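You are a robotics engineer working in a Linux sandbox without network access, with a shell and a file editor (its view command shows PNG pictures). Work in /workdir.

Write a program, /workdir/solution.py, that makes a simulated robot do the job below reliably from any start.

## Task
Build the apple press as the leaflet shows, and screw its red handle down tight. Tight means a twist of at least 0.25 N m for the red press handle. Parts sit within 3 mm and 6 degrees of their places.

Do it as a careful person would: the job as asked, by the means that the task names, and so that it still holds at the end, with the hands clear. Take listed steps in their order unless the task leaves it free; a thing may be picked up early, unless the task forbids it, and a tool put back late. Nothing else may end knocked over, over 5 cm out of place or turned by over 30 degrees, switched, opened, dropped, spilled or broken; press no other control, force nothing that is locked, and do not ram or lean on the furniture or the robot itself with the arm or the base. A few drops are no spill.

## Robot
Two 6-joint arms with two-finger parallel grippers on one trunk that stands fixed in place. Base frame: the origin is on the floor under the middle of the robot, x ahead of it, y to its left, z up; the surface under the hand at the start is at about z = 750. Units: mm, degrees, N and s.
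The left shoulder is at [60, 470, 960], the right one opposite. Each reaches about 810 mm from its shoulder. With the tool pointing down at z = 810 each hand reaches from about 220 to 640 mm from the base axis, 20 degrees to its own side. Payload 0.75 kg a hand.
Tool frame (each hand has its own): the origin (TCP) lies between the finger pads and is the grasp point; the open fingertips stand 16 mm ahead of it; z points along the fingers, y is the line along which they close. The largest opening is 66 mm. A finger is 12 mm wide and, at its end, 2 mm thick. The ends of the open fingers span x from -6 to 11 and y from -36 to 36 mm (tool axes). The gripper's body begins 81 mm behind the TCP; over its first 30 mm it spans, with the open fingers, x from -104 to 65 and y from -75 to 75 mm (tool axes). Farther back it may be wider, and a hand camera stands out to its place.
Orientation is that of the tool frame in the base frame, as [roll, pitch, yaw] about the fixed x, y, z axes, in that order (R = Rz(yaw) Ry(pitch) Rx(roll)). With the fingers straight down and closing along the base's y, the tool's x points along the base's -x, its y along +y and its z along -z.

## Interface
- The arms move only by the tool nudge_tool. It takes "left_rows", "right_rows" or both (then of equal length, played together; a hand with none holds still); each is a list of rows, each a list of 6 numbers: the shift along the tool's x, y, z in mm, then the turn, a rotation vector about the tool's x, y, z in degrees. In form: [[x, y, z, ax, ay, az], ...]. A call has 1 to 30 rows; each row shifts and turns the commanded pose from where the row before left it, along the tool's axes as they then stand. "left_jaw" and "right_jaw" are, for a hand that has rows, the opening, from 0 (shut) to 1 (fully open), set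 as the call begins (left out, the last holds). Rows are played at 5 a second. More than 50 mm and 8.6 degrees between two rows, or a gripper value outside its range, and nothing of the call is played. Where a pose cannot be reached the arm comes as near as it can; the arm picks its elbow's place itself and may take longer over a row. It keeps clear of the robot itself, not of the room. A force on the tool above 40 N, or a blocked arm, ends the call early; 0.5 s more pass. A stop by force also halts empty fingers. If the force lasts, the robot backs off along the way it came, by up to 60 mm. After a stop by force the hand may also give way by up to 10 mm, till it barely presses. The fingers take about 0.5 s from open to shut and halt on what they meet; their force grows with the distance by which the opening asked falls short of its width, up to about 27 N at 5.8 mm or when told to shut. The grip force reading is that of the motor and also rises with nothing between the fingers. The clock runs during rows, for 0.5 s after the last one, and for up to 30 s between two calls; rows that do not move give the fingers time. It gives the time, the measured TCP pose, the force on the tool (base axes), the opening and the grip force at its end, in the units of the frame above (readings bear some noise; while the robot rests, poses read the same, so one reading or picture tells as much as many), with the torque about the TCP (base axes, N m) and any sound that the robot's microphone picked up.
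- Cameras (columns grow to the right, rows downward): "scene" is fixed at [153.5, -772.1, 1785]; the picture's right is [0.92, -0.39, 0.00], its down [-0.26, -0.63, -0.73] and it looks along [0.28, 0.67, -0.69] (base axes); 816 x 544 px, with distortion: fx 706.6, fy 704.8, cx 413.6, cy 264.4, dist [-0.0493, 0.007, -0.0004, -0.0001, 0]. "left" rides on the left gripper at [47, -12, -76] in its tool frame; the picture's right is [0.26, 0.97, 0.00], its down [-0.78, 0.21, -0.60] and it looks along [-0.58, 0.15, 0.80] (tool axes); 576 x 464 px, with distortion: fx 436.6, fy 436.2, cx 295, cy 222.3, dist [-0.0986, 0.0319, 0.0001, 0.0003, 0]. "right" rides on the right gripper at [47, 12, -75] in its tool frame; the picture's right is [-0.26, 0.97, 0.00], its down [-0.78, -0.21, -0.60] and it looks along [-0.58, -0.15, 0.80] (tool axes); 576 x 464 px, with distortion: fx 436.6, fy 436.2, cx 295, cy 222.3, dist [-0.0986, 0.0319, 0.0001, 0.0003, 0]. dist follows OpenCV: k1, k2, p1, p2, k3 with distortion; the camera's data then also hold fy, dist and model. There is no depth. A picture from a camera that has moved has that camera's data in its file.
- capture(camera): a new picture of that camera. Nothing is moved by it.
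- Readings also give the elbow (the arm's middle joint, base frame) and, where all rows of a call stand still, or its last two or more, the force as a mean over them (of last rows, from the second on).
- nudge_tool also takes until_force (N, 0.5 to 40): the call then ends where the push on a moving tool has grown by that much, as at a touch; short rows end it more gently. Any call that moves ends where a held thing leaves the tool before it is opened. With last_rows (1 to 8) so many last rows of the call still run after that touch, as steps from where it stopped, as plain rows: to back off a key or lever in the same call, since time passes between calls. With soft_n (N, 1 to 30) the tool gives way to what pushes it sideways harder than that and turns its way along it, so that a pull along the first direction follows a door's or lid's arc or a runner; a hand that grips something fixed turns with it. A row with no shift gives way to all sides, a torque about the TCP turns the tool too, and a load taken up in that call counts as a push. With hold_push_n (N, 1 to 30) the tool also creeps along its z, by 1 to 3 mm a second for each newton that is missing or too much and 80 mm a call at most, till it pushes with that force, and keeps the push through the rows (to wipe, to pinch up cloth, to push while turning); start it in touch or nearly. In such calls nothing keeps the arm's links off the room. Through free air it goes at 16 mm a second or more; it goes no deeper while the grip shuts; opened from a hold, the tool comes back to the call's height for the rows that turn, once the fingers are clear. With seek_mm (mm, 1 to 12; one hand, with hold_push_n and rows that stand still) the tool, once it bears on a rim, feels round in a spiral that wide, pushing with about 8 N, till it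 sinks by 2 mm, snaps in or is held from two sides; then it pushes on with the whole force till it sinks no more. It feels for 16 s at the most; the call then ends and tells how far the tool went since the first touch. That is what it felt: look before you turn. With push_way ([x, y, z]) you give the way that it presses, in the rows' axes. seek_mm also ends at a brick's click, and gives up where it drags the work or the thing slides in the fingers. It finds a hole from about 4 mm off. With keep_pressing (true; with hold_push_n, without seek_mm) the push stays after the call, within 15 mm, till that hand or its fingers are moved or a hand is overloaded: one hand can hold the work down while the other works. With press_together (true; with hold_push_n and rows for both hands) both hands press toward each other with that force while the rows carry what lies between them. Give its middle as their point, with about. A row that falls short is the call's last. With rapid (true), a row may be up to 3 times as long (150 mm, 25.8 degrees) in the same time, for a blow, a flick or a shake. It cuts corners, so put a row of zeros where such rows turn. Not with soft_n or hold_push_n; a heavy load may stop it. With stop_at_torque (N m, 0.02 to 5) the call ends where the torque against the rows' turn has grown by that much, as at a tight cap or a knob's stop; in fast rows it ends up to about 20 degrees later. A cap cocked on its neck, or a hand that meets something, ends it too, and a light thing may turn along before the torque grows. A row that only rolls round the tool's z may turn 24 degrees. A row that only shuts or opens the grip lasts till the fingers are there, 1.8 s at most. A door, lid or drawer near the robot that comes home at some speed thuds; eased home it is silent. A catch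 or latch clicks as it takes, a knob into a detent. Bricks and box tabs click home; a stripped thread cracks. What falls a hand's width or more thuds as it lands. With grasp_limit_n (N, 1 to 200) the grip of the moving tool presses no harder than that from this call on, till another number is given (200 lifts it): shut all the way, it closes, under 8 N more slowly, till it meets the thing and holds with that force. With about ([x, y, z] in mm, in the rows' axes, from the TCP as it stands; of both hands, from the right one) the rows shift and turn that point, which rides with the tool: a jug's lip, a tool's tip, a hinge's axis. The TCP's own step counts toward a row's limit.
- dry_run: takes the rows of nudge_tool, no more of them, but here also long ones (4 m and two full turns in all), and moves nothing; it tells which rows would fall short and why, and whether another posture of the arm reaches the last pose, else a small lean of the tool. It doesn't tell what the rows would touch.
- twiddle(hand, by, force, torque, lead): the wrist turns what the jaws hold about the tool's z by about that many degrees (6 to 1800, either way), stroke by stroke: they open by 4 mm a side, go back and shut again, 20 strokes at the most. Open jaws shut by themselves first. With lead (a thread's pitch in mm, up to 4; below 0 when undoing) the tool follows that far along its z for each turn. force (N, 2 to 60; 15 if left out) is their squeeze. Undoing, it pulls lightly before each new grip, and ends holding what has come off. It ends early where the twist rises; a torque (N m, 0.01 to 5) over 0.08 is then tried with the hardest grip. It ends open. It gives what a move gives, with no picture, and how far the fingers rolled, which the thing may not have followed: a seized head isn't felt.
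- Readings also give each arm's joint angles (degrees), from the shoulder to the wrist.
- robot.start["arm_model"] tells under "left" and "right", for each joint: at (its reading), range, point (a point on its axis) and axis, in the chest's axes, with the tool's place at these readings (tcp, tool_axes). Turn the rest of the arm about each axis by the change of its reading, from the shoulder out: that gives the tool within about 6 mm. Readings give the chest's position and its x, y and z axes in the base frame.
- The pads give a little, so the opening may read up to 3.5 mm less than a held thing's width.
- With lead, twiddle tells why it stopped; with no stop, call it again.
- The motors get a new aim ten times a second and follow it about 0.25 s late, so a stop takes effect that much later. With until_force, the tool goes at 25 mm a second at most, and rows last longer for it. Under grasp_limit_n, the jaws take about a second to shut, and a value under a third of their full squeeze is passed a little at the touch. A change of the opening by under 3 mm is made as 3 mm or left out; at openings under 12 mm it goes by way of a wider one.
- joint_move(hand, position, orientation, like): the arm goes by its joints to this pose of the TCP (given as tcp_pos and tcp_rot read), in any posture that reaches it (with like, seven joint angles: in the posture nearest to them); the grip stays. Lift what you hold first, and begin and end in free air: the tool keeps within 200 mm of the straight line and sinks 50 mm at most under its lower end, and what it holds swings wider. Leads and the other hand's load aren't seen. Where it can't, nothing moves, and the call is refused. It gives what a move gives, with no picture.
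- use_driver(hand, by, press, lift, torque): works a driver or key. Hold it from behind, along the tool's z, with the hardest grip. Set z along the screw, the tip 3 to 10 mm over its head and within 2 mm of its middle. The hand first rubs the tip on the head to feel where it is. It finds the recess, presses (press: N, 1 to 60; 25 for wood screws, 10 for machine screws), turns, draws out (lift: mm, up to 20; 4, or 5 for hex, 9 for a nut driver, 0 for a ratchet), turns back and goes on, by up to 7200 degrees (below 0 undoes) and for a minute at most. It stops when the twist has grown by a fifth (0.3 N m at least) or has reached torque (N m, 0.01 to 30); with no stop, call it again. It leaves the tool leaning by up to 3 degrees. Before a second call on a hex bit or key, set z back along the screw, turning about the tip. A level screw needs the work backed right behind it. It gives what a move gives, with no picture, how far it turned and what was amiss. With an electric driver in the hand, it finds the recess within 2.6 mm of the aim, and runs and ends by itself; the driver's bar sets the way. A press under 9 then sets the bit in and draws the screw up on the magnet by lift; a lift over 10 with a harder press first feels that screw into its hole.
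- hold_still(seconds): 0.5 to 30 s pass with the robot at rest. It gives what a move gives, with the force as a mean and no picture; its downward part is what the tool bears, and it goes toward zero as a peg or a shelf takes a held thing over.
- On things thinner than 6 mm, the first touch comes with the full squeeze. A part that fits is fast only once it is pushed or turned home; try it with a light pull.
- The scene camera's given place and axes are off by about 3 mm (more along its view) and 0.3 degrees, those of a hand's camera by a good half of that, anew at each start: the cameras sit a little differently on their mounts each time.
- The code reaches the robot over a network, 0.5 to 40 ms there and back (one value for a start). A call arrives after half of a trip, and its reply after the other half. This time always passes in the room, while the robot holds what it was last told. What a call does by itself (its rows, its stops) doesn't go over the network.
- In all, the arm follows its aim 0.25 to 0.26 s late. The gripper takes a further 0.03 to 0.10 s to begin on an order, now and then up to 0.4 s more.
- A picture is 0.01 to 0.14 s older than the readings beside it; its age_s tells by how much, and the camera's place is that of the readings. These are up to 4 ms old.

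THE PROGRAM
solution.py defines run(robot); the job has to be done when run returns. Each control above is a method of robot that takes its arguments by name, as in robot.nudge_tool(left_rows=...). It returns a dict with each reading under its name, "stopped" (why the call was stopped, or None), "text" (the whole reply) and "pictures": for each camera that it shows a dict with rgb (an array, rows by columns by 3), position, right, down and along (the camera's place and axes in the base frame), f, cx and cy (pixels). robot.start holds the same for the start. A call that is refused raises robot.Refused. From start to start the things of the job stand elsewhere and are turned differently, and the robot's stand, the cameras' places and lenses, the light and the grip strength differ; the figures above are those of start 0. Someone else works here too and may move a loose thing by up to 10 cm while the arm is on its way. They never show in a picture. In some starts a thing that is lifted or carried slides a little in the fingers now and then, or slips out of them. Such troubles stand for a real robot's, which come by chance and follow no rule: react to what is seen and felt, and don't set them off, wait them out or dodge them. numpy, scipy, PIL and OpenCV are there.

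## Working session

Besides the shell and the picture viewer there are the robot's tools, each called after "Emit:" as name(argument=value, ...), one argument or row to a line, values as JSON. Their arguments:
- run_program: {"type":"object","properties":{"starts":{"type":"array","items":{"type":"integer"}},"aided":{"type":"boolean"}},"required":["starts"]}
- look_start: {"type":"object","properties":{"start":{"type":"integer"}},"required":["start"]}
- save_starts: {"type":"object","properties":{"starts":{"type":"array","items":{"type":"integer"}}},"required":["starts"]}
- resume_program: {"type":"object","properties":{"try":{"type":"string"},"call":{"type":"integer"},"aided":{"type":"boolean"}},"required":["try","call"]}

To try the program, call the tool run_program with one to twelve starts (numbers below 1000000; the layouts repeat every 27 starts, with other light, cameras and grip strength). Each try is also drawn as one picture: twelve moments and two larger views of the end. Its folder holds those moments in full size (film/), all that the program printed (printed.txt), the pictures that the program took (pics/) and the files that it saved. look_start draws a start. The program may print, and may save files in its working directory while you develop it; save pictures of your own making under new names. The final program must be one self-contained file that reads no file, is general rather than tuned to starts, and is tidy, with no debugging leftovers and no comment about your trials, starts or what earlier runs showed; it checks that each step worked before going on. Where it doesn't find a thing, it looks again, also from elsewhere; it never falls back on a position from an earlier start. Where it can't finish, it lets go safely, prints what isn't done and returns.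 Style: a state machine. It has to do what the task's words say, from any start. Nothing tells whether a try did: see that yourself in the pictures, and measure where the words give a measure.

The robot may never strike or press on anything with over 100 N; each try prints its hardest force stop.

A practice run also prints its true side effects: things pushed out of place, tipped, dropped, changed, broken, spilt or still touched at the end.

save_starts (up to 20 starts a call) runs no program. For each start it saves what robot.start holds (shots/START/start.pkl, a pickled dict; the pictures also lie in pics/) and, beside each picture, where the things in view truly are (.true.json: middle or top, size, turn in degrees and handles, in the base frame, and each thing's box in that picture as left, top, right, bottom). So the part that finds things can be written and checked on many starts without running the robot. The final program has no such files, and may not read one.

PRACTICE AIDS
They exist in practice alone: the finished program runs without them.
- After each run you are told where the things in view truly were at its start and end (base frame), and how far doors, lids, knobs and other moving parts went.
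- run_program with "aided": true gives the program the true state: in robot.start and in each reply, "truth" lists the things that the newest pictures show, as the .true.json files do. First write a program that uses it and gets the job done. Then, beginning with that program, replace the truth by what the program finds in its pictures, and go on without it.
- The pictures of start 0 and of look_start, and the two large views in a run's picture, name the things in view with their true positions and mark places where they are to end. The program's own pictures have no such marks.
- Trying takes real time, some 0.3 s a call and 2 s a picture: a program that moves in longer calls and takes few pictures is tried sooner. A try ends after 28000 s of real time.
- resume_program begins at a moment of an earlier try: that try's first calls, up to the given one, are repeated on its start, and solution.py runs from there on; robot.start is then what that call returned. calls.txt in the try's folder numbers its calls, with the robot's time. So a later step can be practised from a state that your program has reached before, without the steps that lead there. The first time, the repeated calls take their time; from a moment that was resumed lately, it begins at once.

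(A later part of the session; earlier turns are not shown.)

```bash
cd /workdir && cat src/f_arm.py src/g_bench.py
```

```text
# ---------------------------------------------------------------- moving an arm

class Trouble(Exception):
    """A step did not work; the text says why."""


class Lag:
    """How far each joint comes to rest beyond its aim: sag and friction, kept up to date by the readings."""
    SAG = np.array([0, 0.165, 0.11, 0.6, 0.55, 0.6])
    FRICTION, DRAG = np.array([0.13, 0.1, 0.05, 0.2, 0.15, 0.15]), np.array([0, 0.105, 0.085, 0, 0, 0])
    STIFFNESS = np.array([0.75, 4.6, 4.0, 0.18, 0.65, 0.18])
    SCATTER = np.array([0.06, 0.11, 0.14, 0.1, 0.12, 0.1])

    def __init__(self):
        self.trim = np.zeros((6, 2))
        self.P = self.SCATTER[:, None, None] ** 2 * np.diag([4.0, 1.0])

    def at(self, own, load, ways):
        """The lag under the torques of the arm's own weight and of a load, for joints that move these ways."""
        friction = self.FRICTION + self.DRAG * np.abs(own + load) + self.trim[:, 1]
        return self.SAG * own + load / self.STIFFNESS + self.trim[:, 0] - ways * friction

    def learn(self, missed, ways, moved):
        drift = np.minimum(0.5 + np.abs(moved) / 8, 3)
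        self.P += self.SCATTER[:, None, None] ** 2 * drift[:, None, None] * np.diag([1.0, 0.03])
        if np.abs(missed).max() < 1.5:
            H = np.c_[np.abs(ways), -ways]
            PH = (self.P @ H[..., None])[..., 0]
            gain = PH / ((PH * H).sum(axis=1) + self.SCATTER ** 2)[:, None]
            self.trim += gain * missed[:, None]
            self.P -= gain[:, :, None] * PH[:, None]


class Arm:
    """One arm. The true joint angles are the read ones plus errors that the belief estimates."""
    OFFSET, FLEX = (0.7, 0.7, 0.9, 1.6, 1.3, 4.0), (0.01, 0.03, 0.06, 0.3, 0.3, 0.5)
    PLAY, WOBBLE = (0.01, 0.01, 0.01, 0.04, 0.04, 0.12), (0.02, 0.03, 0.025, 0.08, 0.07, 0.08)
    STILL = np.array([0.05, 0.12, 0.09, 0.12, 0.11, 0.2])

    def __init__(self, side, robot, belief, on_reply):
        self.side, self.robot, self.belief, self.on_reply = side, robot, belief, on_reply
        self.rows = belief.add(self, np.r_[self.OFFSET, self.FLEX, self.PLAY, self.WOBBLE])
        self.errors = np.zeros((4, 6))
        self.errors[1, 3:], self.errors[2, 5] = (0.25, 0.15, 0.3), 0.1
        self.camera = Thing(belief, side)
        self.camera.put(self, MOUNTS[side], (1.5, 1.2, 1.5, 0.18, 0.18, 0.18))
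        self.held = self.read = self.order = None
        self.lag, self.strained = Lag(), False
        self.take(robot.start)

    def take(self, reply):
        """Takes in a reading; the tool's pose sharpens the rounded joint angles."""
        side = self.side
        q = np.delete(reply[side + '_joint angles'], 2) * SIGNS[side]
        tool = pose(reply[side + '_tcp_pos'], Rotation.from_euler('xyz', reply[side + '_tcp_rot'], True).as_matrix())
        links = frames(side, q)
        J, weights = jacobian(links), np.array([100.0] * 3 + [625.0] * 3)
        q = q + np.linalg.solve(J.T * weights @ J + 625 * np.eye(6), J.T * weights @ twist(inv(links[5]) @ tool))
        if self.read is not None:
            keep = np.exp(-np.abs(q - self.read) / 4)
            self.errors[3] *= keep
            self.belief.fade(self.rows[18:], keep, np.sqrt(1 - keep ** 2) * self.WOBBLE)
        self.read, self.opening = q, reply[side + '_gripper_width']
        self.torque = np.array(reply[side + '_wrist_torque'])
        self.causes = self.causes_at(q)
        self.correct(np.zeros(24))

    def torques(self, q):
        """The joints' torques from the arm's own weight, and those from what it holds."""
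        links = frames(self.side, q)
        load = [] if self.held is None else [(5, apply(self.held.T, self.held.kind.core.mean(axis=0)), self.held.kind.kg)]
        return gravity_torques(links, MASSES), gravity_torques(links, load)

    def causes_at(self, q):
        torques = sum(self.torques(q))
        return np.array([np.ones(6), torques - [0, 6, 3.3, 0, 0, 0], np.tanh(torques / 0.03), np.ones(6)])

    def correct(self, change):
        self.errors += change.reshape(4, 6)
        self.q = self.read + (self.errors * self.causes).sum(axis=0)
        self.links = frames(self.side, self.q)

    def doubt(self):
        """Allows for the arm having shifted in its joints."""
        self.belief.fade(self.rows[18:], np.ones(6), np.full(6, 0.3))

    def pose(self):
        return self.links[5]

    def sensitivity(self):
        H = np.zeros((6, len(self.belief.P)))
        H[:, self.rows] = np.tile(jacobian(self.links), 4) * self.causes.ravel()
        return H

    def bodies(self, q=None, opening=None):
        """The arm as (shape, pose) pairs, fingers first."""
        links = self.links if q is None else frames(self.side, q)
        half = (self.opening if opening is None else opening) / 2
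        return ([(shape, links[5] @ shift(y=sign * half)) for sign, shape in FINGERS.items()]
                + [(shape, links[k]) for k, shape in LINK_SHAPES.items()])

    def slack(self, q):
        return slack(q - self.errors[0] * [1, 1, 0, 1, 0, 1])

    def orders(self, path):
        """The aims that lead along a path of true joint angles, and each joint's last way."""
        at, order, ways, orders = self.read, None if self.strained else self.order, np.zeros(6), []
        for q in path:
            errors = self.errors * self.causes_at(q)
            q = q - errors[:3].sum(axis=0) - errors[3] * np.exp(-np.abs(q - self.q) / 4)
            moves = np.abs(q - at) > self.STILL
            ways = np.where(moves, np.sign(q - at), ways)
            aim = q - self.lag.at(*self.torques(q), ways)
            order, at = aim if order is None else np.where(moves, aim, order), np.where(moves, q, at)
            orders.append(order)
        return orders, ways

    def call(self, control, order, ways, **arguments):
        """Calls a control that ends at this aim. ways is None if the hand may then bear on something."""
        before = self.read
        reply = getattr(self.robot, control)(**arguments)
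        self.on_reply(reply)
        self.order, self.strained = None if reply['stopped'] else order, ways is None
        if ways is not None and not reply['stopped']:
            self.lag.learn(self.read - order - self.lag.at(*self.torques(self.read), ways), ways, self.read - before)
        return reply['stopped']

    def swing(self, q, splits=2):
        """Goes by the joints to q, through free air; in shorter legs if the robot finds no way."""
        orders, ways = self.orders([q])
        order = np.clip(orders[0], LOWEST - 8 * (LOWEST > 0) + 0.5, HIGHEST - 0.5)
        T = tool_at(self.side, order)
        angles = Rotation.from_matrix(T[:3, :3]).as_euler('xyz', degrees=True)
        try:
            return self.call('joint_move', order, ways, hand=self.side, position=T[:3, 3].tolist(),
                             orientation=angles.tolist(), like=np.insert(order * SIGNS[self.side], 2, 0).tolist())
        except self.robot.Refused:
            if not splits:
                raise
            return self.swing((self.q + q) / 2, splits - 1) or self.swing(q, splits - 1)

    def play(self, orders, ways=None, **options):
        """Sends aims as rows, with more between those that lie far apart, 30 to a call."""
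        aims, orders = np.array([self.order, *orders]), []
        for a, b in zip(aims, aims[1:]):
            way = twist(inv(tool_at(self.side, a)) @ tool_at(self.side, b))
            orders += list(np.linspace(a, b, int(max(norm(way[:3]) / 40, norm(way[3:]) / 7.5)) + 2)[1:])
        for first in range(0, len(orders), 30):
            part = orders[first:first + 30]
            tools = tool_at(self.side, np.array([self.order] + part))
            options[self.side + '_rows'] = [twist(inv(A) @ B).tolist() for A, B in zip(tools, tools[1:])]
            stopped = self.call('nudge_tool', part[-1], ways if first + 30 >= len(orders) else None, **options)
            if stopped:
                return stopped
        return None

    def anchor(self):
        """After a stop the motors' aim is unknown; this sets it to where the arm is."""
        if self.order is None:
            self.swing(self.q)
        if self.order is None:
            raise Trouble(f'the {self.side} arm is blocked')

    def glide(self, *targets, step=10.0, push=0.0, free=True):
        """Takes the tool along straight lines, then presses down with push newtons; free: it touches nothing."""
        self.anchor()
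        path, start = [self.q], self.pose()
        for target in targets:
            way = twist(inv(start) @ target)
            n = int(max(norm(way[:3]) / step, norm(way[3:]) / min(step, 7.0))) + 1
            for k in range(1, n + 1):
                path.append(joints_like(self.side, blend(start, target, k / n), path[-1]))
            start = target
        if self.slack(np.array(path[1:])).min() < -4:
            raise Trouble(f'the {self.side} arm cannot follow a straight line here')
        orders, ways = self.orders(path[1:])
        if push:
            links = frames(self.side, path[-1])
            torques = jacobian(links)[:3].T @ -links[5][2, :3] * push / RAD / 1000
            orders += [orders[-1] + share * torques / Lag.STIFFNESS for share in (0.5, 1)]
        return self.play(orders + orders[-1:], ways if free and not push else None)

    def miss(self, target, point=(0, 0, 0)):
        """How far a point of the tool is from where it would be at target; height and turns count less."""
        off = apply(self.pose(), point) - apply(target, point)
        return max(norm(off[:2]), abs(off[2]) / 2, norm(twist(inv(target) @ self.pose())[3:]))

    def settle(self, *targets, within, point=(0, 0, 0)):
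        """Glides through free air and corrects till the tool is within so many mm of the last target."""
        for attempt in range(5):
            if self.miss(targets[-1], point) < within * (1 + attempt / 8):
                return
            stopped = self.glide(*targets)
            if stopped:
                raise Trouble(f'the {self.side} arm was stopped: {stopped}')
            targets = targets[-1:]

    def jaws(self, opening):
        self.anchor()
        strained = self.strained
        self.play([self.order] * 2, **{self.side + '_jaw': min(opening / WIDEST, 1.0)})
        self.strained = strained or not opening


# ---------------------------------------------------------------- the bench: looking and keeping clear

PARTS = ['pan', 'floor'] + ['stave'] * 12 + ['hoop', 'piston', 'washer', 'handle']
PARKS = [np.array([waist, -64, 156, 0, 38, 0.0]) for waist in (0, -65, 65)]
PLATFORM = Shape().solid(box(-400, 208, -620, 620, 600, 838))
for x, y, _ in SHOULDERS.values():
    PLATFORM.solid(circle(78, 800, 8) + (x, y, 0), circle(78, 925, 8) + (x, y, 0))
TABLE_TOP = Shape().solid(box(200, 1100, -900, 900, -200, 0))
LEAFLET = Shape().solid(box(190, 500, -600, 130, -MAT, 0), box(290, 500, -600, 130, 280, 281))
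MARGIN = 20.0
IN_SLOT = (0.4, 0.4, 0.4, 1.0, 0.8, 1.2)


class Bench:
    """The arms, cameras and things, as far as they are known."""

    def __init__(self, robot):
        self.robot, self.belief, self.rng = robot, Belief(), np.random.default_rng(0)
        self.arms = [Arm(side, robot, self.belief, self.take) for side in ('left', 'right')]
        self.left, self.right = self.arms
        self.lenses = {name: Picture(data) for name, data in robot.start['pictures'].items()}
        self.casts = {name: np.zeros(2) for name in self.lenses}
        self.scene = Thing(self.belief, 'scene')
        self.scene.put(None, self.lenses['scene'].told, (3, 3, 5, 0.3, 0.3, 0.3))
        self.top, self.mat, self.stand, self.rack = (Thing(self.belief, name) for name in ('top', 'mat', 'stand', 'rack'))
        self.top.put(None, shift(z=TABLE + MAT), (0, 0, 3, 0.05, 0.05, 0))
        self.parts = [Thing(self.belief, name) for name in PARTS]
        self.pan, self.floor, *self.staves, self.hoop, self.piston, self.washer, self.handle = self.parts

    def take(self, reply):
        for arm in self.arms:
            arm.take(reply)

    def other(self, arm):
        return self.right if arm is self.left else self.left

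    def things(self, but=()):
        return [thing for thing in [self.mat, self.stand, self.rack] + self.parts
                if thing.T is not None and thing not in but]

    # ------------------------------------------------------------ looking

    def shoot(self, camera):
        """A picture, its colours balanced by the mat or, before that is found, by its brightest parts."""
        self.take(self.robot.hold_still(seconds=0.5))
        picture = Picture(self.robot.capture(camera=camera.name)['pictures'][camera.name])
        hues = picture.hues()
        if self.mat.T is None:
            light = picture.smooth.sum(axis=2)
            self.casts[camera.name] = np.median(hues[light >= np.percentile(light, 85)], axis=0)
        else:
            casts = hues.reshape(-1, 2)[::7] - MAT_HUE
            casts = casts[norm(casts - self.casts[camera.name], axis=1) < 0.1]
            if len(casts) > hues.size / 14 * 0.15:
                self.casts[camera.name] = np.median(casts, axis=0)
        picture.cast = self.casts[camera.name]
        return picture

    def covers(self, view, but=(), bodies=None):
        """What may hide a thing, in the frame of a camera (view: room to camera)."""
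        if bodies is None:
            bodies = self.left.bodies() + self.right.bodies()
        found = [(thing.kind.shape, view @ thing.pose(), 0.6) for thing in self.things(but)]
        for shape, T in bodies:
            if shape.distance(inv(view @ T)[None, :3, 3])[0] > 4:
                found.append((shape, view @ T, 1.2))
        return found

    def prior(self, camera, thing):
        """A thing's pose in a camera, its sensitivity and its spread, with a floor for the shapes' faults."""
        T, H = self.belief.relative(thing, camera)
        at = adjoint(inv(T)) @ adjoint(pose(apply(T, thing.kind.shape.middle)))
        floor = np.square(np.r_[np.array([0.5, 0.5, 2.0]) * norm(T[:3, 3]) / 1000, 0.25, 0.25, 0.1])
        return T, H, H @ self.belief.P @ H.T + at @ np.diag(floor) @ at.T

    def fit(self, picture, camera, thing):
        T, _, prior = self.prior(camera, thing)
        return search(picture, thing.kind.shape, T, prior, self.covers(inv(camera.pose()), [thing]), self.rng)

    def measure(self, picture, camera, thing, least=0.55):
        """Fits a thing where it is believed to be, and learns from a good fit."""
        fit = self.fit(picture, camera, thing)
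        fit.good = fit.count >= 16 and fit.score >= least and fit.surprise < 40
        if fit.good:
            self.belief.learn(*self.prior(camera, thing)[1:], fit)
        return fit

    def adopt(self, picture, camera, thing, found):
        """Learns from a thing that has just been put where a fit found it."""
        T, H, prior = self.prior(camera, thing)
        fit = Fit(picture, thing.kind.shape, T, prior, self.covers(inv(camera.pose()), [thing]), found.T, (1.5, 1, 1))
        if fit.count:
            self.belief.learn(H, prior, fit)

    def look(self, camera):
        """Takes a picture and sets the camera's pose right by the fixed things in it."""
        picture = self.shoot(camera)
        for mark in [part for part in (self.pan, self.floor) if part.seated] + [self.rack, self.stand]:
            if mark.T is not None and len(self.contour(picture, camera.pose(), mark)) > 70:
                fit = self.measure(picture, camera, mark, 0.62)
                if fit.score > 0.7 and not fit.good and camera.parent:
                    camera.parent.doubt()
                    self.measure(picture, camera, mark, 0.7)
        return picture

    def contour(self, lens, eye, thing, W=None, bodies=None):
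        view = inv(eye)
        return Contour(lens, thing.kind.shape, view @ (thing.pose() if W is None else W),
                       self.covers(view, [thing], bodies))

    # ------------------------------------------------------------ keeping clear

    def obstacles(self, but=()):
        found = [(PLATFORM, np.eye(4))] + [(thing.kind.shape, thing.pose()) for thing in self.things(but)]
        if self.mat.T is None:
            return found + [(TABLE_TOP, shift(x=100, z=TABLE + MAT + SPINDLE))]
        return found + [(TABLE_TOP, shift(z=self.mat.pose()[2, 3] - MAT)), (LEAFLET, self.mat.pose())]

    @staticmethod
    def gaps(points, radii, obstacles, most=30.0):
        """For each row of balls, the least distance to the obstacles, up to most."""
        least = np.full(len(points), most)
        lows, highs = points - (radii + most)[:, None], points + (radii + most)[:, None]
        for shape, T in obstacles:
            corners = apply(T, shape.corners)
            low, high = corners.min(axis=0), corners.max(axis=0)
            rows = np.flatnonzero(((highs.max(axis=1) > low) & (lows.min(axis=1) < high)).all(axis=1))
            i, j = np.nonzero(((highs[rows] > low) & (lows[rows] < high)).all(axis=2))
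            for first in range(0, len(i), 20000):
                a, b = rows[i[first:first + 20000]], j[first:first + 20000]
                np.minimum.at(least, a, shape.distance(apply(inv(T), points[a, b])) - radii[b])
        return least

    def clearance(self, arm, q, obstacles, opening=None, held=None, most=30.0):
        """The least distance of the arm, and of what it holds, from the obstacles at each posture."""
        links, half = frames(arm.side, q), (arm.opening if opening is None else opening) / 2
        skin = [points + (0, sign * half, 0) for sign, points in FINGER_SKINS.items()]
        if held is not None:
            points = held.kind.shape.outline(np.array([900.0, 0, 0]))[0]
            skin.append(apply(held.T, points[::1 + len(points) // 120]))
        sets = [(5, np.pad(np.vstack(skin), ((0, 0), (0, 1))))] + [(k, np.array(b, float)) for k, b in BALLS.items()]
        points = np.concatenate([apply(links[:, k], balls[:, :3]) for k, balls in sets], axis=1)
        return self.gaps(points.astype(np.float32), np.concatenate([b[:, 3] for _, b in sets]), obstacles, most)

    def route(self, arm, goal):
        """Postures to go through, straight by the joints from each to the next; None if there are none."""
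        obstacles = self.obstacles([arm.held]) + self.other(arm).bodies()

        def room(q):
            return self.clearance(arm, q, obstacles, held=arm.held)

        def passable(a, b):
            sweep = np.abs(b - a) @ np.array([750, 750, 520, 240, 240, 140]) * RAD
            q = np.linspace(a, b, int(sweep / 24) + 3)
            p, gaps = tool_at(arm.side, q)[:, :3, 3], room(q)
            need = np.minimum(gaps[0] - 2 + 0.2 * norm(p - p[0], axis=1), gaps[-1] - 2 + 0.2 * norm(p - p[-1], axis=1))
            bulge = norm(p - np.linspace(p[0], p[-1], len(p)), axis=1).max()
            return (gaps >= np.minimum(need, MARGIN)).all() and bulge < 170 and p[:, 2].min() > p[[0, -1], 2].min() - 35

        nodes, verdicts = [arm.q, goal], {}
        for attempt in range(8):
            while True:
                steps = np.array(nodes)[:, None] - np.array(nodes)
                cost = norm(steps * [1.5, 1.5, 1.2, 0.4, 0.5, 0.25], axis=2) + 15
                for (a, b), verdict in verdicts.items():
                    cost[a, b] = cost[b, a] = cost[a, b] * (0.8 if verdict else 0)
                before, chain = dijkstra(cost, indices=0, return_predecessors=True)[1], [1]
                if before[1] < 0 or len(verdicts) > 40 * (attempt + 1):
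                    break
                while chain[0] != 0:
                    chain.insert(0, before[chain[0]])
                for edge in (tuple(sorted(pair)) for pair in zip(chain, chain[1:])):
                    if edge not in verdicts:
                        verdicts[edge] = passable(nodes[edge[0]], nodes[edge[1]])
                    if not verdicts[edge]:
                        break
                else:
                    return [nodes[k] for k in chain[1:]]
            nodes += [q for q in self.detours(arm, goal, attempt) if arm.slack(q) > 0 and room(q[None])[0] > MARGIN]
        return None

    def detours(self, arm, goal, attempt):
        """Postures that a route may go by: above and behind its ends, and drawn back between them."""
        for end in (arm.q, goal):
            T = tool_at(arm.side, end)
            if attempt == 0:
                ways = [shift(z=70) @ T, shift(z=150) @ T @ shift(z=-30), T @ shift(z=-70)]
            else:
                ways = [pose(self.rng.normal(0, 50, 3) + 80 * UP) @ T @ shift(z=-40) for _ in range(3)]
            yield from (joints_like(arm.side, way, end) for way in ways)
        for share in (0, 0.5, 1):
            q = arm.q + share * (goal - arm.q) + self.rng.normal(0, 8, 6) * min(attempt, 3)
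            yield q + np.r_[0, (np.array([-30, 105]) - q[1:3]) * self.rng.uniform(0.4, 1), 0, 0, 0]

    def travel(self, arm, goal, ahead=()):
        """Takes an arm through free air to a posture; the other arm makes way, also for the postures ahead."""
        other = self.other(arm)
        if self.clearance(arm, np.array([goal, *ahead]), other.bodies(), WIDEST, arm.held).min() < MARGIN + 5:
            self.park(other)
        if np.abs(goal - arm.q).max() < 0.5:
            return
        route = self.route(arm, goal)
        if route is None and not self.parked(other):
            self.park(other)
            route = self.route(arm, goal)
        if route is None:
            raise Trouble(f'no free way for the {arm.side} arm')
        for q in route:
            stopped = arm.swing(q)
            if stopped:
                raise Trouble(f'the {arm.side} arm was stopped: {stopped}')

    def parked(self, arm):
        return arm.q[1] < -50

    def park(self, arm, hide=False):
        """Folds an arm up; with hide, the way that leaves the scene camera the best view of the table."""
        def hidden(q):
            spots = np.stack(np.meshgrid(np.arange(260, 720, 30), np.arange(-380, 720, 30), [TABLE]), -1).reshape(-1, 3)
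            eye = self.scene.T[:3, 3]
            return np.any([shape.hides(apply(inv(T), eye), apply(inv(T), spots), 5) for shape, T in arm.bodies(q)], 0).sum()

        if hide:
            self.travel(arm, min(PARKS, key=hidden))
        elif not self.parked(arm):
            goal = np.r_[np.clip(arm.q[0], -30, 30), -55, 145, arm.q[3:]]
            if self.clearance(arm, goal[None], self.obstacles([arm.held]), held=arm.held)[0] < 28 or abs(goal[4]) > 70:
                goal = PARKS[0]
            self.travel(arm, goal)

    # ------------------------------------------------------------ where to look from

    def viewpoint(self, arm, cases, distances, avoid=(), unlike=()):
        """The posture from which a hand's camera tells most.

        cases are (thing, its pose, the other arm's bodies then); avoid are more bodies to keep
        clear of; unlike are earlier postures to differ from.
        """
        middle = np.mean([apply(W, thing.kind.shape.middle) for thing, W, _ in cases], axis=0)
        around, down, roll = (a.ravel() + self.rng.uniform(-4, 4) for a in np.meshgrid(
            np.arange(0, 360, 15.0), (22, 36, 50, 64, 78), np.arange(0, 360, 30.0)))
        aims = pose(middle) @ turn('z', around) @ turn('y', 90 + down) @ turn('z', roll)
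        tools = np.concatenate([aims @ shift(z=-d) @ turn('x', 2.0) @ inv(arm.camera.T) for d in distances])
        q = np.concatenate([joints_for(arm.side, tools, flip) for flip in (False, True)])
        q = q[(arm.slack(q) > 4) & (np.abs(q[:, 3]) < 120)]
        q = np.vstack([arm.q, self.rng.permutation(q)[:260]])
        obstacles = self.obstacles() + list(avoid) + [body for _, _, bodies in cases for body in bodies]
        q = q[self.clearance(arm, q, obstacles, WIDEST) > MARGIN + 6]
        if not len(q):
            return None
        costs = norm((q - arm.q) * [1, 1, 1, 0.5, 0.5, 0.3], axis=1) ** 0.5 / 40
        for earlier in unlike:
            costs += 2.5 * np.exp(-(norm(q[:, 3:] - earlier[3:], axis=1) / 90) ** 2)
            costs += 1.5 * np.exp(-(norm(tool_at(arm.side, q)[:, :3, 3] - tool_at(arm.side, earlier)[:3, 3], axis=1) / 110) ** 2)
        known = {thing: inv(self.belief.P[np.ix_(thing.rows, thing.rows)] * (thing.parent in self.arms) + np.eye(6) * 2)
                 for thing, _, _ in cases}
        order = np.argsort(costs + 0.4 * self.rng.random(len(q)) * (costs > 0))[:45]
        for k in order:
            eye, fingers = tool_at(arm.side, q[k]) @ arm.camera.T, arm.bodies(q[k], WIDEST)[:2]
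            for thing, W, bodies in cases:
                across = self.contour(self.lenses[arm.side], eye, thing, W, fingers + bodies).across
                information = across.T @ across / Fit.NOISE ** 2 / max(1.0, len(across) / 60)
                spread = np.diag(inv(information * (len(across) > 20) + known[thing]))
                costs[k] += np.log(spread @ [1, 1, 0.5, 0.4, 0.4, 0.4 * (thing.kind.period != ROUND)] + 0.15) / len(cases)
                costs[k] -= 0.4 * np.log(len(across) + 10) / len(cases)
        return q[order[costs[order].argmin()]]

    def view(self, arm, thing, distances, unlike=()):
        """Takes a hand's camera to a good view of a thing; False if it has none."""
        q = self.viewpoint(arm, [(thing, thing.pose(), [])], distances, unlike=unlike)
        if q is not None:
            self.visit(arm, q)
        return q is not None

    def visit(self, arm, q):
        self.travel(arm, q)
        self.open(arm, WIDEST)

    def open(self, arm, opening):
        if abs(arm.opening - opening) > 2:
            arm.jaws(opening)
```

```bash
cd /workdir && cat src/h_find.py src/i_plan.py
```

```text
# ---------------------------------------------------------------- finding things

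ROOM = np.array([220.0, 820, -480, 800])
SCAN_TURNS = {'mat': [0], 'stand': range(0, 90, 10), 'full rack': range(0, 180, 6), 'floor': (0, 10, 20),
              'handle': range(0, 180, 15)}
LIKE_TURNS = {'pan': range(0, 360, 4), 'floor': (0, 30, 60)}


class Finder:
    """Finds things whose place is not known, and how they lie."""

    def __init__(self, bench):
        self.bench = bench

    def area(self, near=None, reach=130.0):
        """The part of the table in which to look: round a place, else round the mat, else all of it."""
        if near is not None:
            return np.repeat(near[:2], 2) + reach * np.array([-1, 1, -1, 1])
        if self.bench.mat.T is None:
            return ROOM
        corners = apply(self.bench.mat.pose(), self.bench.mat.kind.shape.corners)[:, :2]
        return np.c_[corners.min(axis=0) - 90, corners.max(axis=0) + 90].ravel()

    def spot(self, picture, camera, thing, area):
        """Scans an area of a picture for a thing, and takes in its pose if it is there."""
        bench, view = self.bench, inv(camera.pose())
        name = 'full rack' if thing is bench.rack else thing.name
        kind, others = KINDS[name], bench.covers(view, [thing])
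        rests = [bench.top.pose() @ turn('z', yaw) for yaw in SCAN_TURNS.get(name, [0])]
        for merit, W in scan(picture, view, kind, rests, area, others, bench.rng)[:2]:
            if merit < 0.62:
                break
            fit, flat = self.settle(picture, view, kind, W, others)
            fit = self.orient(picture, kind, fit, LIKE_TURNS.get(name, ()), others)
            paint = picture.paint(kind.colour)
            if fit.count >= 16 and fit.score + 0.5 * picture.share(paint, apply(fit.T, kind.core)) > 0.95:
                T = inv(bench.top.pose()) @ camera.pose() @ fit.T
                if flat:
                    thing.put(bench.top, shift(*T[:2, 3]) @ turn('z', yaw_of(T)), (20, 20, 0.25, 0.2, 0.2, 8))
                else:
                    thing.put(bench.top, T, (20, 20, 5, 5, 5, 8))
                if thing is bench.rack:
                    self.fill_rack()
                bench.adopt(picture, camera, thing, fit)
                return True
        return False

    def fill_rack(self):
        for stave, hole in zip(self.bench.staves, HOLES):
            stave.put(self.bench.rack, hole, IN_SLOT)

    def leanings(self, kind, W):
        """The ways in which a part near W may hang over the mat's edge."""
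        mat = self.bench.mat
        if mat.T is None or not kind.holds:
            return
        T, size = inv(mat.pose()) @ W, mat.kind.shape.corners.max(axis=0)
        for axis in (0, 1):
            out = np.eye(3)[axis] * np.sign(T[axis, 3])
            if T[:3, 3] @ out > size[axis] - 22:
                for tilt in (0, 7, 14, 22, 32, 44):
                    L = small(np.r_[0, 0, 0, tilt * np.cross(UP, out)]) @ turn('z', yaw_of(T))
                    yield mat.pose() @ shift(*T[:2, 3], -MAT - apply(L, kind.shape.corners)[:, 2].min()) @ L

    def settle(self, picture, view, kind, W, others):
        """The best fit of a thing found near W, and whether it stands flat on the mat."""
        def attempt(V, spread):
            return search(picture, kind.shape, view @ V, np.diag(np.square(spread)), others, self.bench.rng)

        best, flat, mat = attempt(W, (3, 3, 1.5, 0.6, 0.6, 6)), True, self.bench.mat
        eye, seen = inv(view)[:3, 3], apply(W, kind.shape.middle)
        for V in self.leanings(kind, W):
            middle = apply(V, kind.shape.middle)
            V = pose(eye + (seen - eye) * (middle[2] - eye[2]) / (seen[2] - eye[2]) - middle) @ V
            fit = attempt(V, (4, 4, 2, 4, 4, 8))
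            sunk = -mat.kind.shape.distance(apply(inv(view @ mat.pose()) @ fit.T, kind.shape.corners)).min()
            if fit.count >= 16 and fit.merit - 0.03 * max(0, sunk - 1.5) > best.merit + 0.05 * flat:
                best, flat = fit, False
        return best, flat

    @staticmethod
    def orient(picture, kind, fit, turns, others):
        """Of the turns that leave a part looking much the same, the one that fits best."""
        def support(degrees):
            contour = Contour(picture, kind.shape, fit.T @ turn('z', degrees), others)
            return (contour.offsets(2.0)[1] - 0.5).sum() if len(contour) else -np.inf

        if not turns or fit.count < 16:
            return fit
        T = fit.T @ turn('z', max(turns, key=support))
        return Fit(picture, kind.shape, T, np.diag(np.square([2, 2, 1, 0.5, 0.5, 4])), others, T)


# ---------------------------------------------------------------- choosing grasps

BACK_OFF, LIFT, HOVER = 45.0, 36.0, 18.0
ANGLES = np.arange(0, 360, 15.0)


class Place:
    """Where a part is to go: a pose in a parent, the turns about its axis that do as well,
    and the heights above it at which the part must be in line."""

    def __init__(self, parent, T, spins, gates, rise=None, final=False):
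        self.parent, self.T, self.spins, self.gates, self.final = parent, T, np.array(spins), gates, final
        self.rise = gates[0] + HOVER if rise is None else rise

    def pose(self):
        return self.parent.pose() @ self.T

    def spun(self, degrees):
        return Place(self.parent, self.T @ turn('z', degrees), [0], self.gates, self.rise, self.final)


class Move:
    """One part taken by one arm to one place."""

    def __init__(self, arm, part, hold, opening, postures, place, merit):
        self.arm, self.part, self.opening = arm, part, opening
        self.grasp, self.width, self.drop = hold.T, hold.width, hold.drop
        self.pick_posture, self.place_posture = postures
        self.place, self.merit = place, merit


def approach_opening(width, tight):
    return width + 9 if tight else min(WIDEST, max(width + 20, 40))


def release_opening(width):
    return max(width + 4.5, 13.0)


class Planner:
    """Rates each way to hold a part, where it lies and where it goes, by reach and clearance."""

    def __init__(self, bench):
        self.bench = bench

    def rate(self, arm, part, W, rise, angles, opening, obstacles, dropping=False):
        """Merits [angle, hold] of holding the part at the pose W, and the postures to do so."""
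        holds = part.kind.holds
        grasps = np.array([shift(z=hold.drop * dropping) @ hold.T for hold in holds])
        tools = (W @ turn('z', ANGLES)[:, None] @ grasps)[:, :, None]
        q = joints_for(arm.side, np.broadcast_to(tools, tools.shape[:2] + (2, 4, 4)), np.array([False, True]))
        ways = [tools @ shift(z=-s * BACK_OFF) for s in (0.2, 0.55, 1)] + [shift(z=s * rise) @ tools for s in (0.3, 0.65, 1)]
        path = np.stack([q] + [joints_like(arm.side, way, q) for way in ways], axis=3)
        room = arm.slack(path).min(axis=3)
        steady = np.abs(np.nan_to_num(path - q[..., None, :])).max(axis=(3, 4)) < 50
        merits = np.where((room > 2) & steady & angles[:, None, None], np.minimum(room, 16) / 4, -np.inf)
        merits -= np.nan_to_num(np.abs(q[..., 3])) / 90
        best = merits.argmax(axis=2)[..., None]
        merits = np.take_along_axis(merits, best, 2)[..., 0]
        path = np.take_along_axis(path, best[..., None, None], 2)[:, :, 0]
        widths = np.array([hold.width for hold in holds])
        for width in set(widths):
            able = np.isfinite(merits) & (widths == width)
            if able.any():
                itself = self.bench.clearance(arm, path[able][:, :4].reshape(-1, 6), [(part.kind.shape, W)], opening(width), most=4)
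                gaps = self.bench.clearance(arm, path[able].reshape(-1, 6), obstacles, opening(width), most=6)
                gaps = gaps.reshape(-1, 7).min(axis=1)
                fits = (gaps > 0.8) & (itself.reshape(-1, 4).min(axis=1) > 0.8)
                merits[able] += np.where(fits, 4 * np.log(np.maximum(gaps, 0.1) / 6) / 2, -np.inf)
        return merits, path[:, :, 0]

    def picks(self, arm, part, W, tight=False):
        return self.rate(arm, part, W, LIFT, ANGLES % part.kind.sides == 0,
                         lambda width: approach_opening(width, tight), self.bench.obstacles([part])) + (tight,)

    def drops(self, arm, part, place):
        angles = np.isin(ANGLES, (place.spins[:, None] + ANGLES[ANGLES % part.kind.sides == 0]) % 360)
        return self.rate(arm, part, place.pose(), place.rise, angles, release_opening, self.bench.obstacles([part]), True)

    def pair(self, arm, part, place, picks, drops):
        """The best move from ratings at both ends; None if no hold does for both."""
        spins = place.spins
        merits = np.array([picks[0] + np.roll(drops[0], -round(spin / 15), axis=0) for spin in spins])
        merits += [hold.merit for hold in part.kind.holds] + 0.3 * self.bench.rng.random(merits.shape)
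        s, a, k = np.nonzero(np.isfinite(merits))
        if not len(s):
            return None
        grasps = turn('z', ANGLES[a]) @ np.array([hold.T for hold in part.kind.holds])[k]
        first, last = picks[1][a, k], drops[1][(a + np.round(spins[s] / 15).astype(int)) % len(ANGLES), k]
        halfway = tool_at(arm.side, (first + last) / 2) @ inv(grasps)
        tumble = np.arccos(np.clip(halfway[:, 2, 2], -1, 1)) / RAD
        merits = merits[s, a, k] - tumble * (0.015 + part.kind.kg / 3) - np.abs(first - last).max(axis=1) / 150
        n = merits.argmax()
        hold = part.kind.holds[k[n]]._replace(T=grasps[n])
        return Move(arm, part, hold, approach_opening(hold.width, picks[2]), (first[n], last[n]),
                    place.spun(spins[s[n]]), merits[n] + 0.8)

    def stages(self, part):
        """Places where a part can be put down for the other hand, the handiest first."""
        bench = self.bench
        if part.name == 'stave':
            staves = [stave.pose()[:3, 3] for stave in bench.parts if stave.name == 'stave' and stave.T is not None]
            places = [Place(bench.rack, T, (0, 180), [RACK + 4]) for T in HOLES]
            places = [place for place in places if norm(staves - place.pose()[:3, 3], axis=1).min() > 20]
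        else:
            corners = part.kind.shape.corners
            corners = corners[ConvexHull(corners[:, :2]).vertices] * [1, 1, 0] + 6 * UP
            edge = bench.mat.kind.shape.corners.max(axis=0) - 0.6 * corners[:, 1].max() - 15
            spots = np.array([shift(x, y) for x in np.arange(-edge[0], edge[0], 15) for y in np.arange(-edge[1], edge[1], 15)])
            others = [(thing.kind.shape, thing.pose()) for thing in bench.things([part, bench.mat])] + [(PLATFORM, np.eye(4))]
            points = np.vstack([corners, corners * [0.5, 0.5, 1]])
            free = np.array([bench.gaps(apply(bench.mat.pose() @ spots @ turn('z', spin), points), np.zeros(len(points)), others, 13) > 12
                             for spin in (ANGLES if part.kind.period != ROUND else [0])])
            free = np.broadcast_to(free, (len(ANGLES), len(spots))).T
            places = [Place(bench.mat, T, ANGLES[spins], [5.0]) for T, spins in zip(spots, free) if spins.mean() > 0.45]
            if part in (bench.hoop, bench.piston):
                places += [Place(bench.rack, shift(0, y, RACK), ANGLES, [5.0]) for y in (67.5, 22.5, -22.5)]
        places.sort(key=lambda place: max(norm(place.pose()[:3, 3] - at) for at in SHOULDERS.values()))
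        apart = []
        for place in places:
            if all(norm(place.T[:3, 3] - kept.T[:3, 3]) > 40 for kept in apart):
                apart.append(place)
        return apart[:6]

    def plan(self, parts, seat):
        """The next move towards getting one of these like parts to its seat."""
        bench, fitter = self.bench, self.bench.left
        parts = sorted(parts, key=lambda part: norm(part.pose()[:3, 3] - SHOULDERS['left']))
        drops = self.drops(fitter, parts[0], seat)
        moves = []
        for tight in (False, True):
            moves += [self.pair(fitter, part, seat, self.picks(fitter, part, part.pose(), tight), drops) for part in parts[:3]]
            moves = [move for move in moves if move]
            if any(move.merit > 2.5 for move in moves):
                return max(moves, key=lambda move: move.merit)
        for move in self.relays(parts[-1], seat, drops):
            moves.append(move)
            if max(move.merit for move in moves) > 3 - len(moves) / 2:
                break
        if not moves:
            raise Trouble(f'no way to take the {parts[0].name} to its place')
        return max(moves, key=lambda move: move.merit)

    def relays(self, part, seat, drops):
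        """Moves that put a part down where the left hand can take it to its seat."""
        fitter = self.bench.left
        for tight, arm in itertools.product((False, True), self.bench.arms[::-1]):
            picks = self.picks(arm, part, part.pose(), tight)
            for stage in self.stages(part) if np.isfinite(picks[0]).any() else ():
                there = self.drops(arm, part, stage)
                for spins in stage.spins[::3, None] if part is self.bench.pan else [stage.spins]:
                    stage.spins = spins
                    first = self.pair(arm, part, stage, picks, there)
                    then = first and self.pair(fitter, part, seat, self.picks(fitter, part, first.place.pose()), drops)
                    if then:
                        first.merit = min(first.merit, then.merit) - 2.5
                        yield first
```

```bash
cd /workdir && cat src/j_job.py src/z_run.py devtail.py build.py
```

```text
# ---------------------------------------------------------------- the job

IN_HAND = (1.4, 0.4, 1.6, 0.7, 2.5, 0.7)
SLID = (5.0, 0.5, 6.0, 0.5, 10.0, 0.5)
TRIES = 8


class Job:
    """A state machine: each state is a method that does one step, checks it and gives the next state."""

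    def __init__(self, robot):
        self.bench = Bench(robot)
        self.finder, self.planner = Finder(self.bench), Planner(self.bench)
        self.parts = self.seat = self.move = None
        self.slots, self.troubles, self.tries, self.views = list(SLOTS), 0, 0, []

    def run(self, state):
        while state:
            try:
                state = self.step(state)
            except (Trouble, self.bench.robot.Refused) as trouble:
                print(f'{state.__name__}: {trouble}')
                self.troubles += 1
                self.tries += 1
                state = self.recover if self.tries < TRIES else None

    def step(self, state):
        return state()

    # ------------------------------------------------------------ getting to know the table

    def survey(self):
        bench, finder = self.bench, self.finder
        for arm in bench.arms:
            bench.park(arm, hide=True)
        picture = bench.shoot(bench.scene)
        for thing in [bench.stand, bench.mat, bench.rack] + bench.parts:
            if thing.T is None and thing.name != 'stave':
                finder.spot(picture, bench.scene, thing, finder.area())
        return self.calibrate

    def calibrate(self):
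        """Each hand looks at the fixed things from several sides, which shows its joints' errors."""
        bench = self.bench
        for arm in bench.arms:
            earlier = []
            for mark in (bench.stand, bench.rack) * 2 + (bench.stand,):
                if bench.view(arm, mark, (240, 300, 370), earlier):
                    bench.look(arm.camera)
                    earlier.append(arm.q)
        return self.choose

    # ------------------------------------------------------------ one part after the other

    def choose(self):
        bench = self.bench
        waiting = [part for part in bench.parts if not part.seated]
        if not waiting:
            return None
        name = waiting[0].name
        self.parts, self.move, self.tries = [part for part in waiting if part.name == name], None, 0
        height = SEATS[name]
        if name == 'stave':
            self.slots.sort(key=lambda T: -norm((bench.floor.pose() @ T)[:2, 3] - SHOULDERS['left'][:2]))
            self.seat = Place(bench.floor, self.slots[0], (0, 180), [20], 102, True)
            return self.plan
        gates = [SPINDLE + 4 - height] + [COLLAR + 4 - height] * (name in ('pan', 'floor'))
        spout = turn('z', 180 + wrap(yaw_of(bench.stand.T), 90) - yaw_of(bench.stand.T))
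        spins = ANGLES[ANGLES % {'pan': 360, 'floor': 90}.get(name, 15) == 0]
        self.seat = Place(bench.stand, shift(z=height) @ spout, spins, gates, None, True)
        if name == 'hoop':
            self.seat = Place(bench.floor, shift(z=height - SEATS['floor']), spins, [16], gates[0] + HOVER, True)
        return self.inspect

    def inspect(self):
        """A close look at the part, to see how it lies."""
        bench, finder, part = self.bench, self.finder, self.parts[0]
        at = part.pose()[:3, 3]
        arm = min(bench.arms, key=lambda arm: norm(at - SHOULDERS[arm.side]))
        near = 140 + 1.1 * part.kind.shape.radius
        if not bench.view(arm, part, (near, near + 35)):
            raise Trouble(f'no view of the {part.name}')
        if not finder.spot(bench.look(arm.camera), arm.camera, part, finder.area(at)):
            raise Trouble(f'the {part.name} is not where it was')
        return self.plan

    def plan(self):
        self.move, self.views = self.planner.plan(self.parts, self.seat), []
        return self.approach

    def approach(self):
        """Takes the hand over the part for a last look at it."""
        bench, move = self.bench, self.move
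        arm, part = move.arm, move.part
        hover = joints_like(arm.side, part.pose() @ move.grasp @ shift(z=-BACK_OFF), move.pick_posture)
        wide = bench.clearance(arm, hover[None], bench.obstacles(), WIDEST)[0] > 8
        bench.open(arm, WIDEST if wide else move.opening)
        bench.travel(arm, hover, [move.pick_posture])
        if not bench.measure(bench.look(arm.camera), arm.camera, part).good:
            raise Trouble(f'the {part.name} is not where it was')
        return self.grasp

    def grasp(self):
        bench, move = self.bench, self.move
        arm, part = move.arm, move.part
        tool = part.pose() @ move.grasp
        bench.open(arm, move.opening)
        arm.settle(tool @ shift(z=-BACK_OFF), tool @ shift(z=-22), within=2.5)
        arm.settle(tool, within=1.3)
        arm.jaws(0)
        if not move.width - 4.5 < arm.opening < move.width + 3 or arm.opening < 0.6:
            raise Trouble(f'the fingers missed the {part.name}')
        part.put(arm, inv(move.grasp), self.play(IN_HAND), move.grasp)
        arm.held, move.width = part, arm.opening
        arm.glide(shift(z=LIFT) @ tool, step=7)
        return self.carry

    def play(self, spread):
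        """How loosely a part sits in the fingers: the farther off its middle it is held, the more it droops."""
        droop = 0.08 * abs(inv(self.move.grasp)[1, 3]) + 1.0 * (self.move.part.name != 'stave')
        return np.add(spread, (0, 0, 0, droop, droop / 3, droop / 3))

    def tool(self, height, offset=np.eye(4)):
        """The tool's pose that puts the held part this high over its place."""
        return self.move.place.pose() @ shift(z=height) @ offset @ inv(self.move.part.T)

    def hover(self, height, within):
        self.move.arm.settle(self.tool(height), within=within, point=self.move.part.T[:3, 3])

    def height(self):
        return (inv(self.move.place.pose()) @ self.move.part.pose())[2, 3]

    def holding(self):
        return self.move.arm.opening > max(0.5 * self.move.width, self.move.width - 5)

    def carry(self):
        """Takes the part over its place, and the other hand to where it can watch."""
        bench, move = self.bench, self.move
        arm, part, place = move.arm, move.part, move.place
        heights = (place.rise, place.gates[-1] + 8, move.drop)
        postures = [joints_like(arm.side, self.tool(height), move.place_posture) for height in heights]
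        bench.travel(arm, postures[0], postures[1:])
        if not self.holding():
            raise Trouble(f'the {part.name} has left the fingers')
        cases = [(part, place.pose() @ shift(z=height), arm.bodies(q)) for height, q in zip(heights[:2], postures)]
        cases.append((place.parent, place.parent.pose(), arm.bodies(postures[0])))
        leaving = joints_like(arm.side, self.tool(0) @ shift(z=-BACK_OFF), postures[2])
        watcher = bench.other(arm)
        q = bench.viewpoint(watcher, cases[:2 + (place.parent is not bench.mat)], (200, 250, 310, 380),
                            arm.bodies(postures[2]) + arm.bodies(leaving, WIDEST), self.views)
        if q is None:
            raise Trouble(f'no view of the held {part.name}')
        bench.visit(watcher, q)
        self.views.append(q)
        return self.align

    def watch(self):
        """Measures the held part with the other hand's camera."""
        bench, part, arm = self.bench, self.move.part, self.move.arm
        camera = bench.other(arm).camera
        picture = bench.look(camera)
        if not bench.measure(picture, camera, part).good:
            part.loosen(self.play(SLID), inv(part.T))
            if not bench.measure(picture, camera, part).good:
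                raise Trouble(f'the held {part.name} is not seen')

    def align(self):
        self.watch()
        self.hover(self.move.place.rise, 2.0)
        return self.lower

    def sink(self, height, push=0.0):
        """Lowers the part in short stages; False where it meets something on the way."""
        arm = self.move.arm
        stages = np.linspace(self.height(), height, int(abs(self.height() - height) / 30) + 2)[1:]
        for stage in stages:
            arm.glide(self.tool(stage), step=7, push=push * (stage == height), free=height > self.move.drop)
            if not self.holding():
                raise Trouble(f'the {self.move.part.name} has left the fingers')
            if self.height() > stage + 4:
                return False
        return True

    def wiggle(self, height):
        """Works the part about a little under a light push; True once it has gone down."""
        arm = self.move.arm
        for reach in (1.5, 3.0):
            level = self.height() - 5
            arm.glide(*[self.tool(level, small(np.r_[reach * c, reach * s, 0, reach * s / 2, -reach * c / 2, reach * c * s * 2]))
                        for c, s, _ in circle(1, 0, 8)], free=False)
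            if self.height() < level + 2 and self.sink(height, 3):
                return True
        return False

    def lower(self):
        place, drop = self.move.place, self.move.drop
        for gate, then in zip(place.gates, place.gates[1:] + [0]):
            if gate == place.gates[-1] and place.rise > gate + 40:
                if not self.sink(gate + 6):
                    raise Trouble('stuck on the way')
                self.watch()
            self.hover(gate, 0.9)
            goal = then + 6 if then else drop
            if not (self.sink(goal, 3 * (then == 0)) or self.wiggle(goal)):
                raise Trouble(f'the {self.move.part.name} is stuck {self.height():.0f} mm over its place')
        return self.release

    def release(self):
        move = self.move
        arm, part = move.arm, move.part
        arm.glide(arm.pose(), free=False)
        arm.jaws(release_opening(move.width + 1))
        arm.held = None
        part.put(move.place.parent, move.place.T, (0.8, 0.8, 3, 1.2, 1.2, 2))
        arm.glide(arm.pose() @ shift(z=-BACK_OFF), step=6)
        return self.check

    def check(self):
        bench, move = self.bench, self.move
        camera = bench.other(move.arm).camera
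        if not bench.measure(bench.look(camera), camera, move.part).good:
            raise Trouble(f'the {move.part.name} is not seen in its place')
        if move.place.final:
            move.part.seated = True
            self.slots = self.slots[move.part.name == 'stave':]
            return self.choose
        return self.plan

    # ------------------------------------------------------------ when a step has not worked

    def recover(self):
        move = self.move
        if move and move.arm.held and self.holding():
            if self.height() < move.place.rise - 5 and self.views:
                move.arm.glide(shift(z=move.place.rise - self.height()) @ move.arm.pose(), step=7)
            move.part.loosen(self.play(IN_HAND), inv(move.part.T))
            return self.carry
        return None


def run(robot):
    job = Job(robot)
    job.run(job.survey)
# ======== development tail: logging, overlays, checkpoints
import pickle, os, time, traceback
np.set_printoptions(suppress=True, precision=2, linewidth=170)
LOGF = None
N = [0]
OVER = {}
def log(*a):
    LOGF.write(f'[{N[0]}] ' + ' '.join(str(x) for x in a) + '\n'); LOGF.flush()
_print = print
def print(*a):
    log('PRINT', *a)
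    if not OPTS.get('quiet'): _print(f'[{N[0]}]', *a)
class Proxy:
    def __init__(s, r, start): s.r = r; s.start = start; s.Refused = r.Refused; s.last = start; s.truth = None
    def __getattr__(s, k):
        def f(**a):
            N[0] += 1
            try: rep = getattr(s.r, k)(**a)
            except s.Refused as e:
                N[0] -= 1; log('REFUSED', k, e); raise
            if k == 'capture':
                rep['pictures'][a['camera']]['n'] = N[0]
                if rep.get('truth'): s.truth = rep['truth']
            else:
                s.last = rep
                extra = {x: v for x, v in rep.items() if not x.startswith(('left_', 'right_', 'chest')) and x not in ('t', 'text', 'stopped', 'pictures', 'truth') and 'joints allow' not in x and 'stop' not in x}
                if rep['stopped'] or extra: log('REPLY', k, rep['stopped'], extra)
            return rep
        return f
_pinit = Picture.__init__
def pinit(s, data):
    _pinit(s, data); s.n = data.get('n', 0)
Picture.__init__ = pinit
def overlay(picture, camera, fit):
    key = f'{picture.n:04d}_{camera.name}'
    if key not in OVER:
        OVER.clear(); OVER[key] = []
    c = fit.contour
    if len(c) and fit.count:
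        OVER[key].append(np.c_[c.pixels, fit.weight].astype(np.float32))
        pickle.dump(OVER[key], open(f'ov_{key}.pkl', 'wb'))
_measure = Bench.measure
def measure(s, picture, camera, thing, *a, **k):
    sd = np.sqrt(np.diag(s.prior(camera, thing)[2]))
    fit = _measure(s, picture, camera, thing, *a, **k)
    overlay(picture, camera, fit)
    if fit.count: log(f'  see {camera.name[0]} {thing.name} n{fit.count} s{fit.score:.2f} u{fit.surprise:.0f} d{norm(fit.T[:3,3]):.0f}', 'OK' if fit.good else 'BAD', 'off', fit.off.round(1), 'sd', sd.round(1))
    else: log(f'  see {camera.name[0]} {thing.name} nothing')
    return fit
Bench.measure = measure
_adopt = Bench.adopt
def adopt(s, picture, camera, thing, fit):
    _adopt(s, picture, camera, thing, fit); overlay(picture, camera, fit); W = thing.pose()
    log(f'  found {camera.name[0]} {thing.name} n{fit.count} s{fit.score:.2f}', W[:3, 3].round(1), f'yaw {yaw_of(W):.1f} tilt {tilt_of(W):.1f}')
Bench.adopt = adopt
_glide = Arm.glide
def glide(s, *t, **k):
    r = _glide(s, *t, **k); d = twist(inv(t[-1]) @ s.pose()); R = t[-1][:3, :3]
    log(f'  glide {s.side[0]} miss', (R @ d[:3]).round(1), (R @ d[3:]).round(1), f"push{k['push']}" if k.get('push') else '', 'F', np.round(s.robot.last[s.side + '_wrist_force']).astype(int), f'w{s.opening}')
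    return r
Arm.glide = glide
_swing = Arm.swing
def swing(s, q, *a):
    r = _swing(s, q, *a); log(f'  swing {s.side[0]}', q.round(0), 'miss', (s.q - q).round(1), f'w{s.opening}'); return r
Arm.swing = swing
_jaws = Arm.jaws
def jaws(s, o):
    _jaws(s, o); log(f'  jaws {s.side[0]} {o:.1f} -> {s.opening}')
Arm.jaws = jaws
def nodes(b): return b.belief.nodes
def save(job, state):
    b = job.bench; ns = nodes(b)
    ref = lambda x: None if x is None else ns.index(x)
    d = dict(P=b.belief.P, state=state.__name__, n=N[0], casts=b.casts, last={k: v for k, v in b.robot.last.items() if k != 'pictures'},
             job={k: v for k, v in vars(job).items() if isinstance(v, (int, float, str, dict)) or k in ('slots', 'views')}, nodes=[])
    for x in ns:
        if isinstance(x, Arm): d['nodes'].append(dict(errors=x.errors, read=x.read, order=x.order, lagv=vars(x.lag), strained=x.strained))
        else: d['nodes'].append(dict(parent=ref(x.parent), T=x.T, seated=x.seated))
    pickle.dump(d, open(f'cp_{N[0]:04d}.pkl', 'wb'))
def load(job, d):
    b = job.bench; ns = nodes(b); b.belief.P = d['P']; b.casts = d['casts']; vars(job).update(d['job'])
    for x, v in zip(ns, d['nodes']):
        vars(x).update(v)
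        if 'lagv' in v: vars(x.lag).update(v['lagv'])
        if not isinstance(x, Arm): x.parent = None if v['parent'] is None else ns[v['parent']]
    b.take(d['last']); b.robot.last = d['last']
class Done(BaseException): pass
def step(s, state):
    b = s.bench; name = state.__name__
    if name in ('choose', 'tighten', 'screw') and not any(a.held for a in b.arms): save(s, state)
    seated = sum(p.seated for p in b.parts)
    if name == 'choose' and seated >= int(OPTS.get('stop', 99)) or name == OPTS.get('until') or s.troubles > int(OPTS.get('troubles', 999)): raise Done
    t = time.process_time(); log(f'== {name} seated {seated} t {b.robot.last["t"]}')
    nxt = state()
    if name == 'plan' and s.move:
        m = s.move; log(f'  move {m.arm.side} {m.part.name} at {m.part.pose()[:3,3].round(0)} w{m.width} lean {180-tilt_of(m.grasp):.0f} merit {m.merit:.1f} final {m.place.final} to {m.place.pose()[:3,3].round(0)}', m.pick_posture.round(0), m.place_posture.round(0))
    if name in ('lower',): log(f'  height {s.height():.1f}')
    if name == 'check': log('  placed', twist(inv(s.move.place.T) @ s.move.part.T).round(1))
    if name == 'calibrate':
        for a in b.arms: log(a.side, a.errors[0], np.sqrt(np.diag(b.belief.P)[a.rows[:6]]), twist(inv(MOUNTS[a.side]) @ a.camera.T))
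    if time.process_time() - t > 5: log(f'  cpu {time.process_time() - t:.0f}')
    return nxt
Job.step = step
def run(robot):
    global LOGF
    LOGF = open('log.txt', 'w'); t0 = time.time()
    if 'resume' in OPTS:
        folder, n = OPTS['resume'].split(':'); N[0] = int(n)
        start = pickle.load(open(f'/workdir/runs/{folder}/start.pkl', 'rb'))
    else: start = robot.start
    pickle.dump(start, open('start.pkl', 'wb'))
    job = Job(Proxy(robot, start)); state = job.survey
    if 'resume' in OPTS:
        d = pickle.load(open(f'/workdir/runs/{folder}/cp_{int(n):04d}.pkl', 'rb')); load(job, d); state = getattr(job, d['state'])
    try:
        if 'hook' in OPTS:
            g = dict(globals(), job=job, b=job.bench, robot=job.bench.robot); exec(open('/workdir/' + OPTS['hook']).read(), g)
        else: job.run(state)
    except Done: pass
    except Exception: _print(traceback.format_exc()[-1500:])
    _print('seated', sum(p.seated for p in job.bench.parts), 'troubles', job.troubles, 'real', round(time.time() - t0), 'cpu', round(time.process_time()))
    LOGF.close()
"""python3 build.py [dev [KEY=VALUE ...]]: joins src/*.py into solution.py"""
import glob,sys
s=''.join(open(f).read() for f in sorted(glob.glob('/workdir/src/*.py')))
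if len(sys.argv)>1:
    opts=dict(a.split('=',1) for a in sys.argv[2:])
    s+=f'\n\nOPTS = {opts!r}\n'+open('/workdir/devtail.py').read()
open('/workdir/solution.py','w').write(s)
compile(s,'solution.py','exec'); print(len(s.splitlines()),'lines')
```

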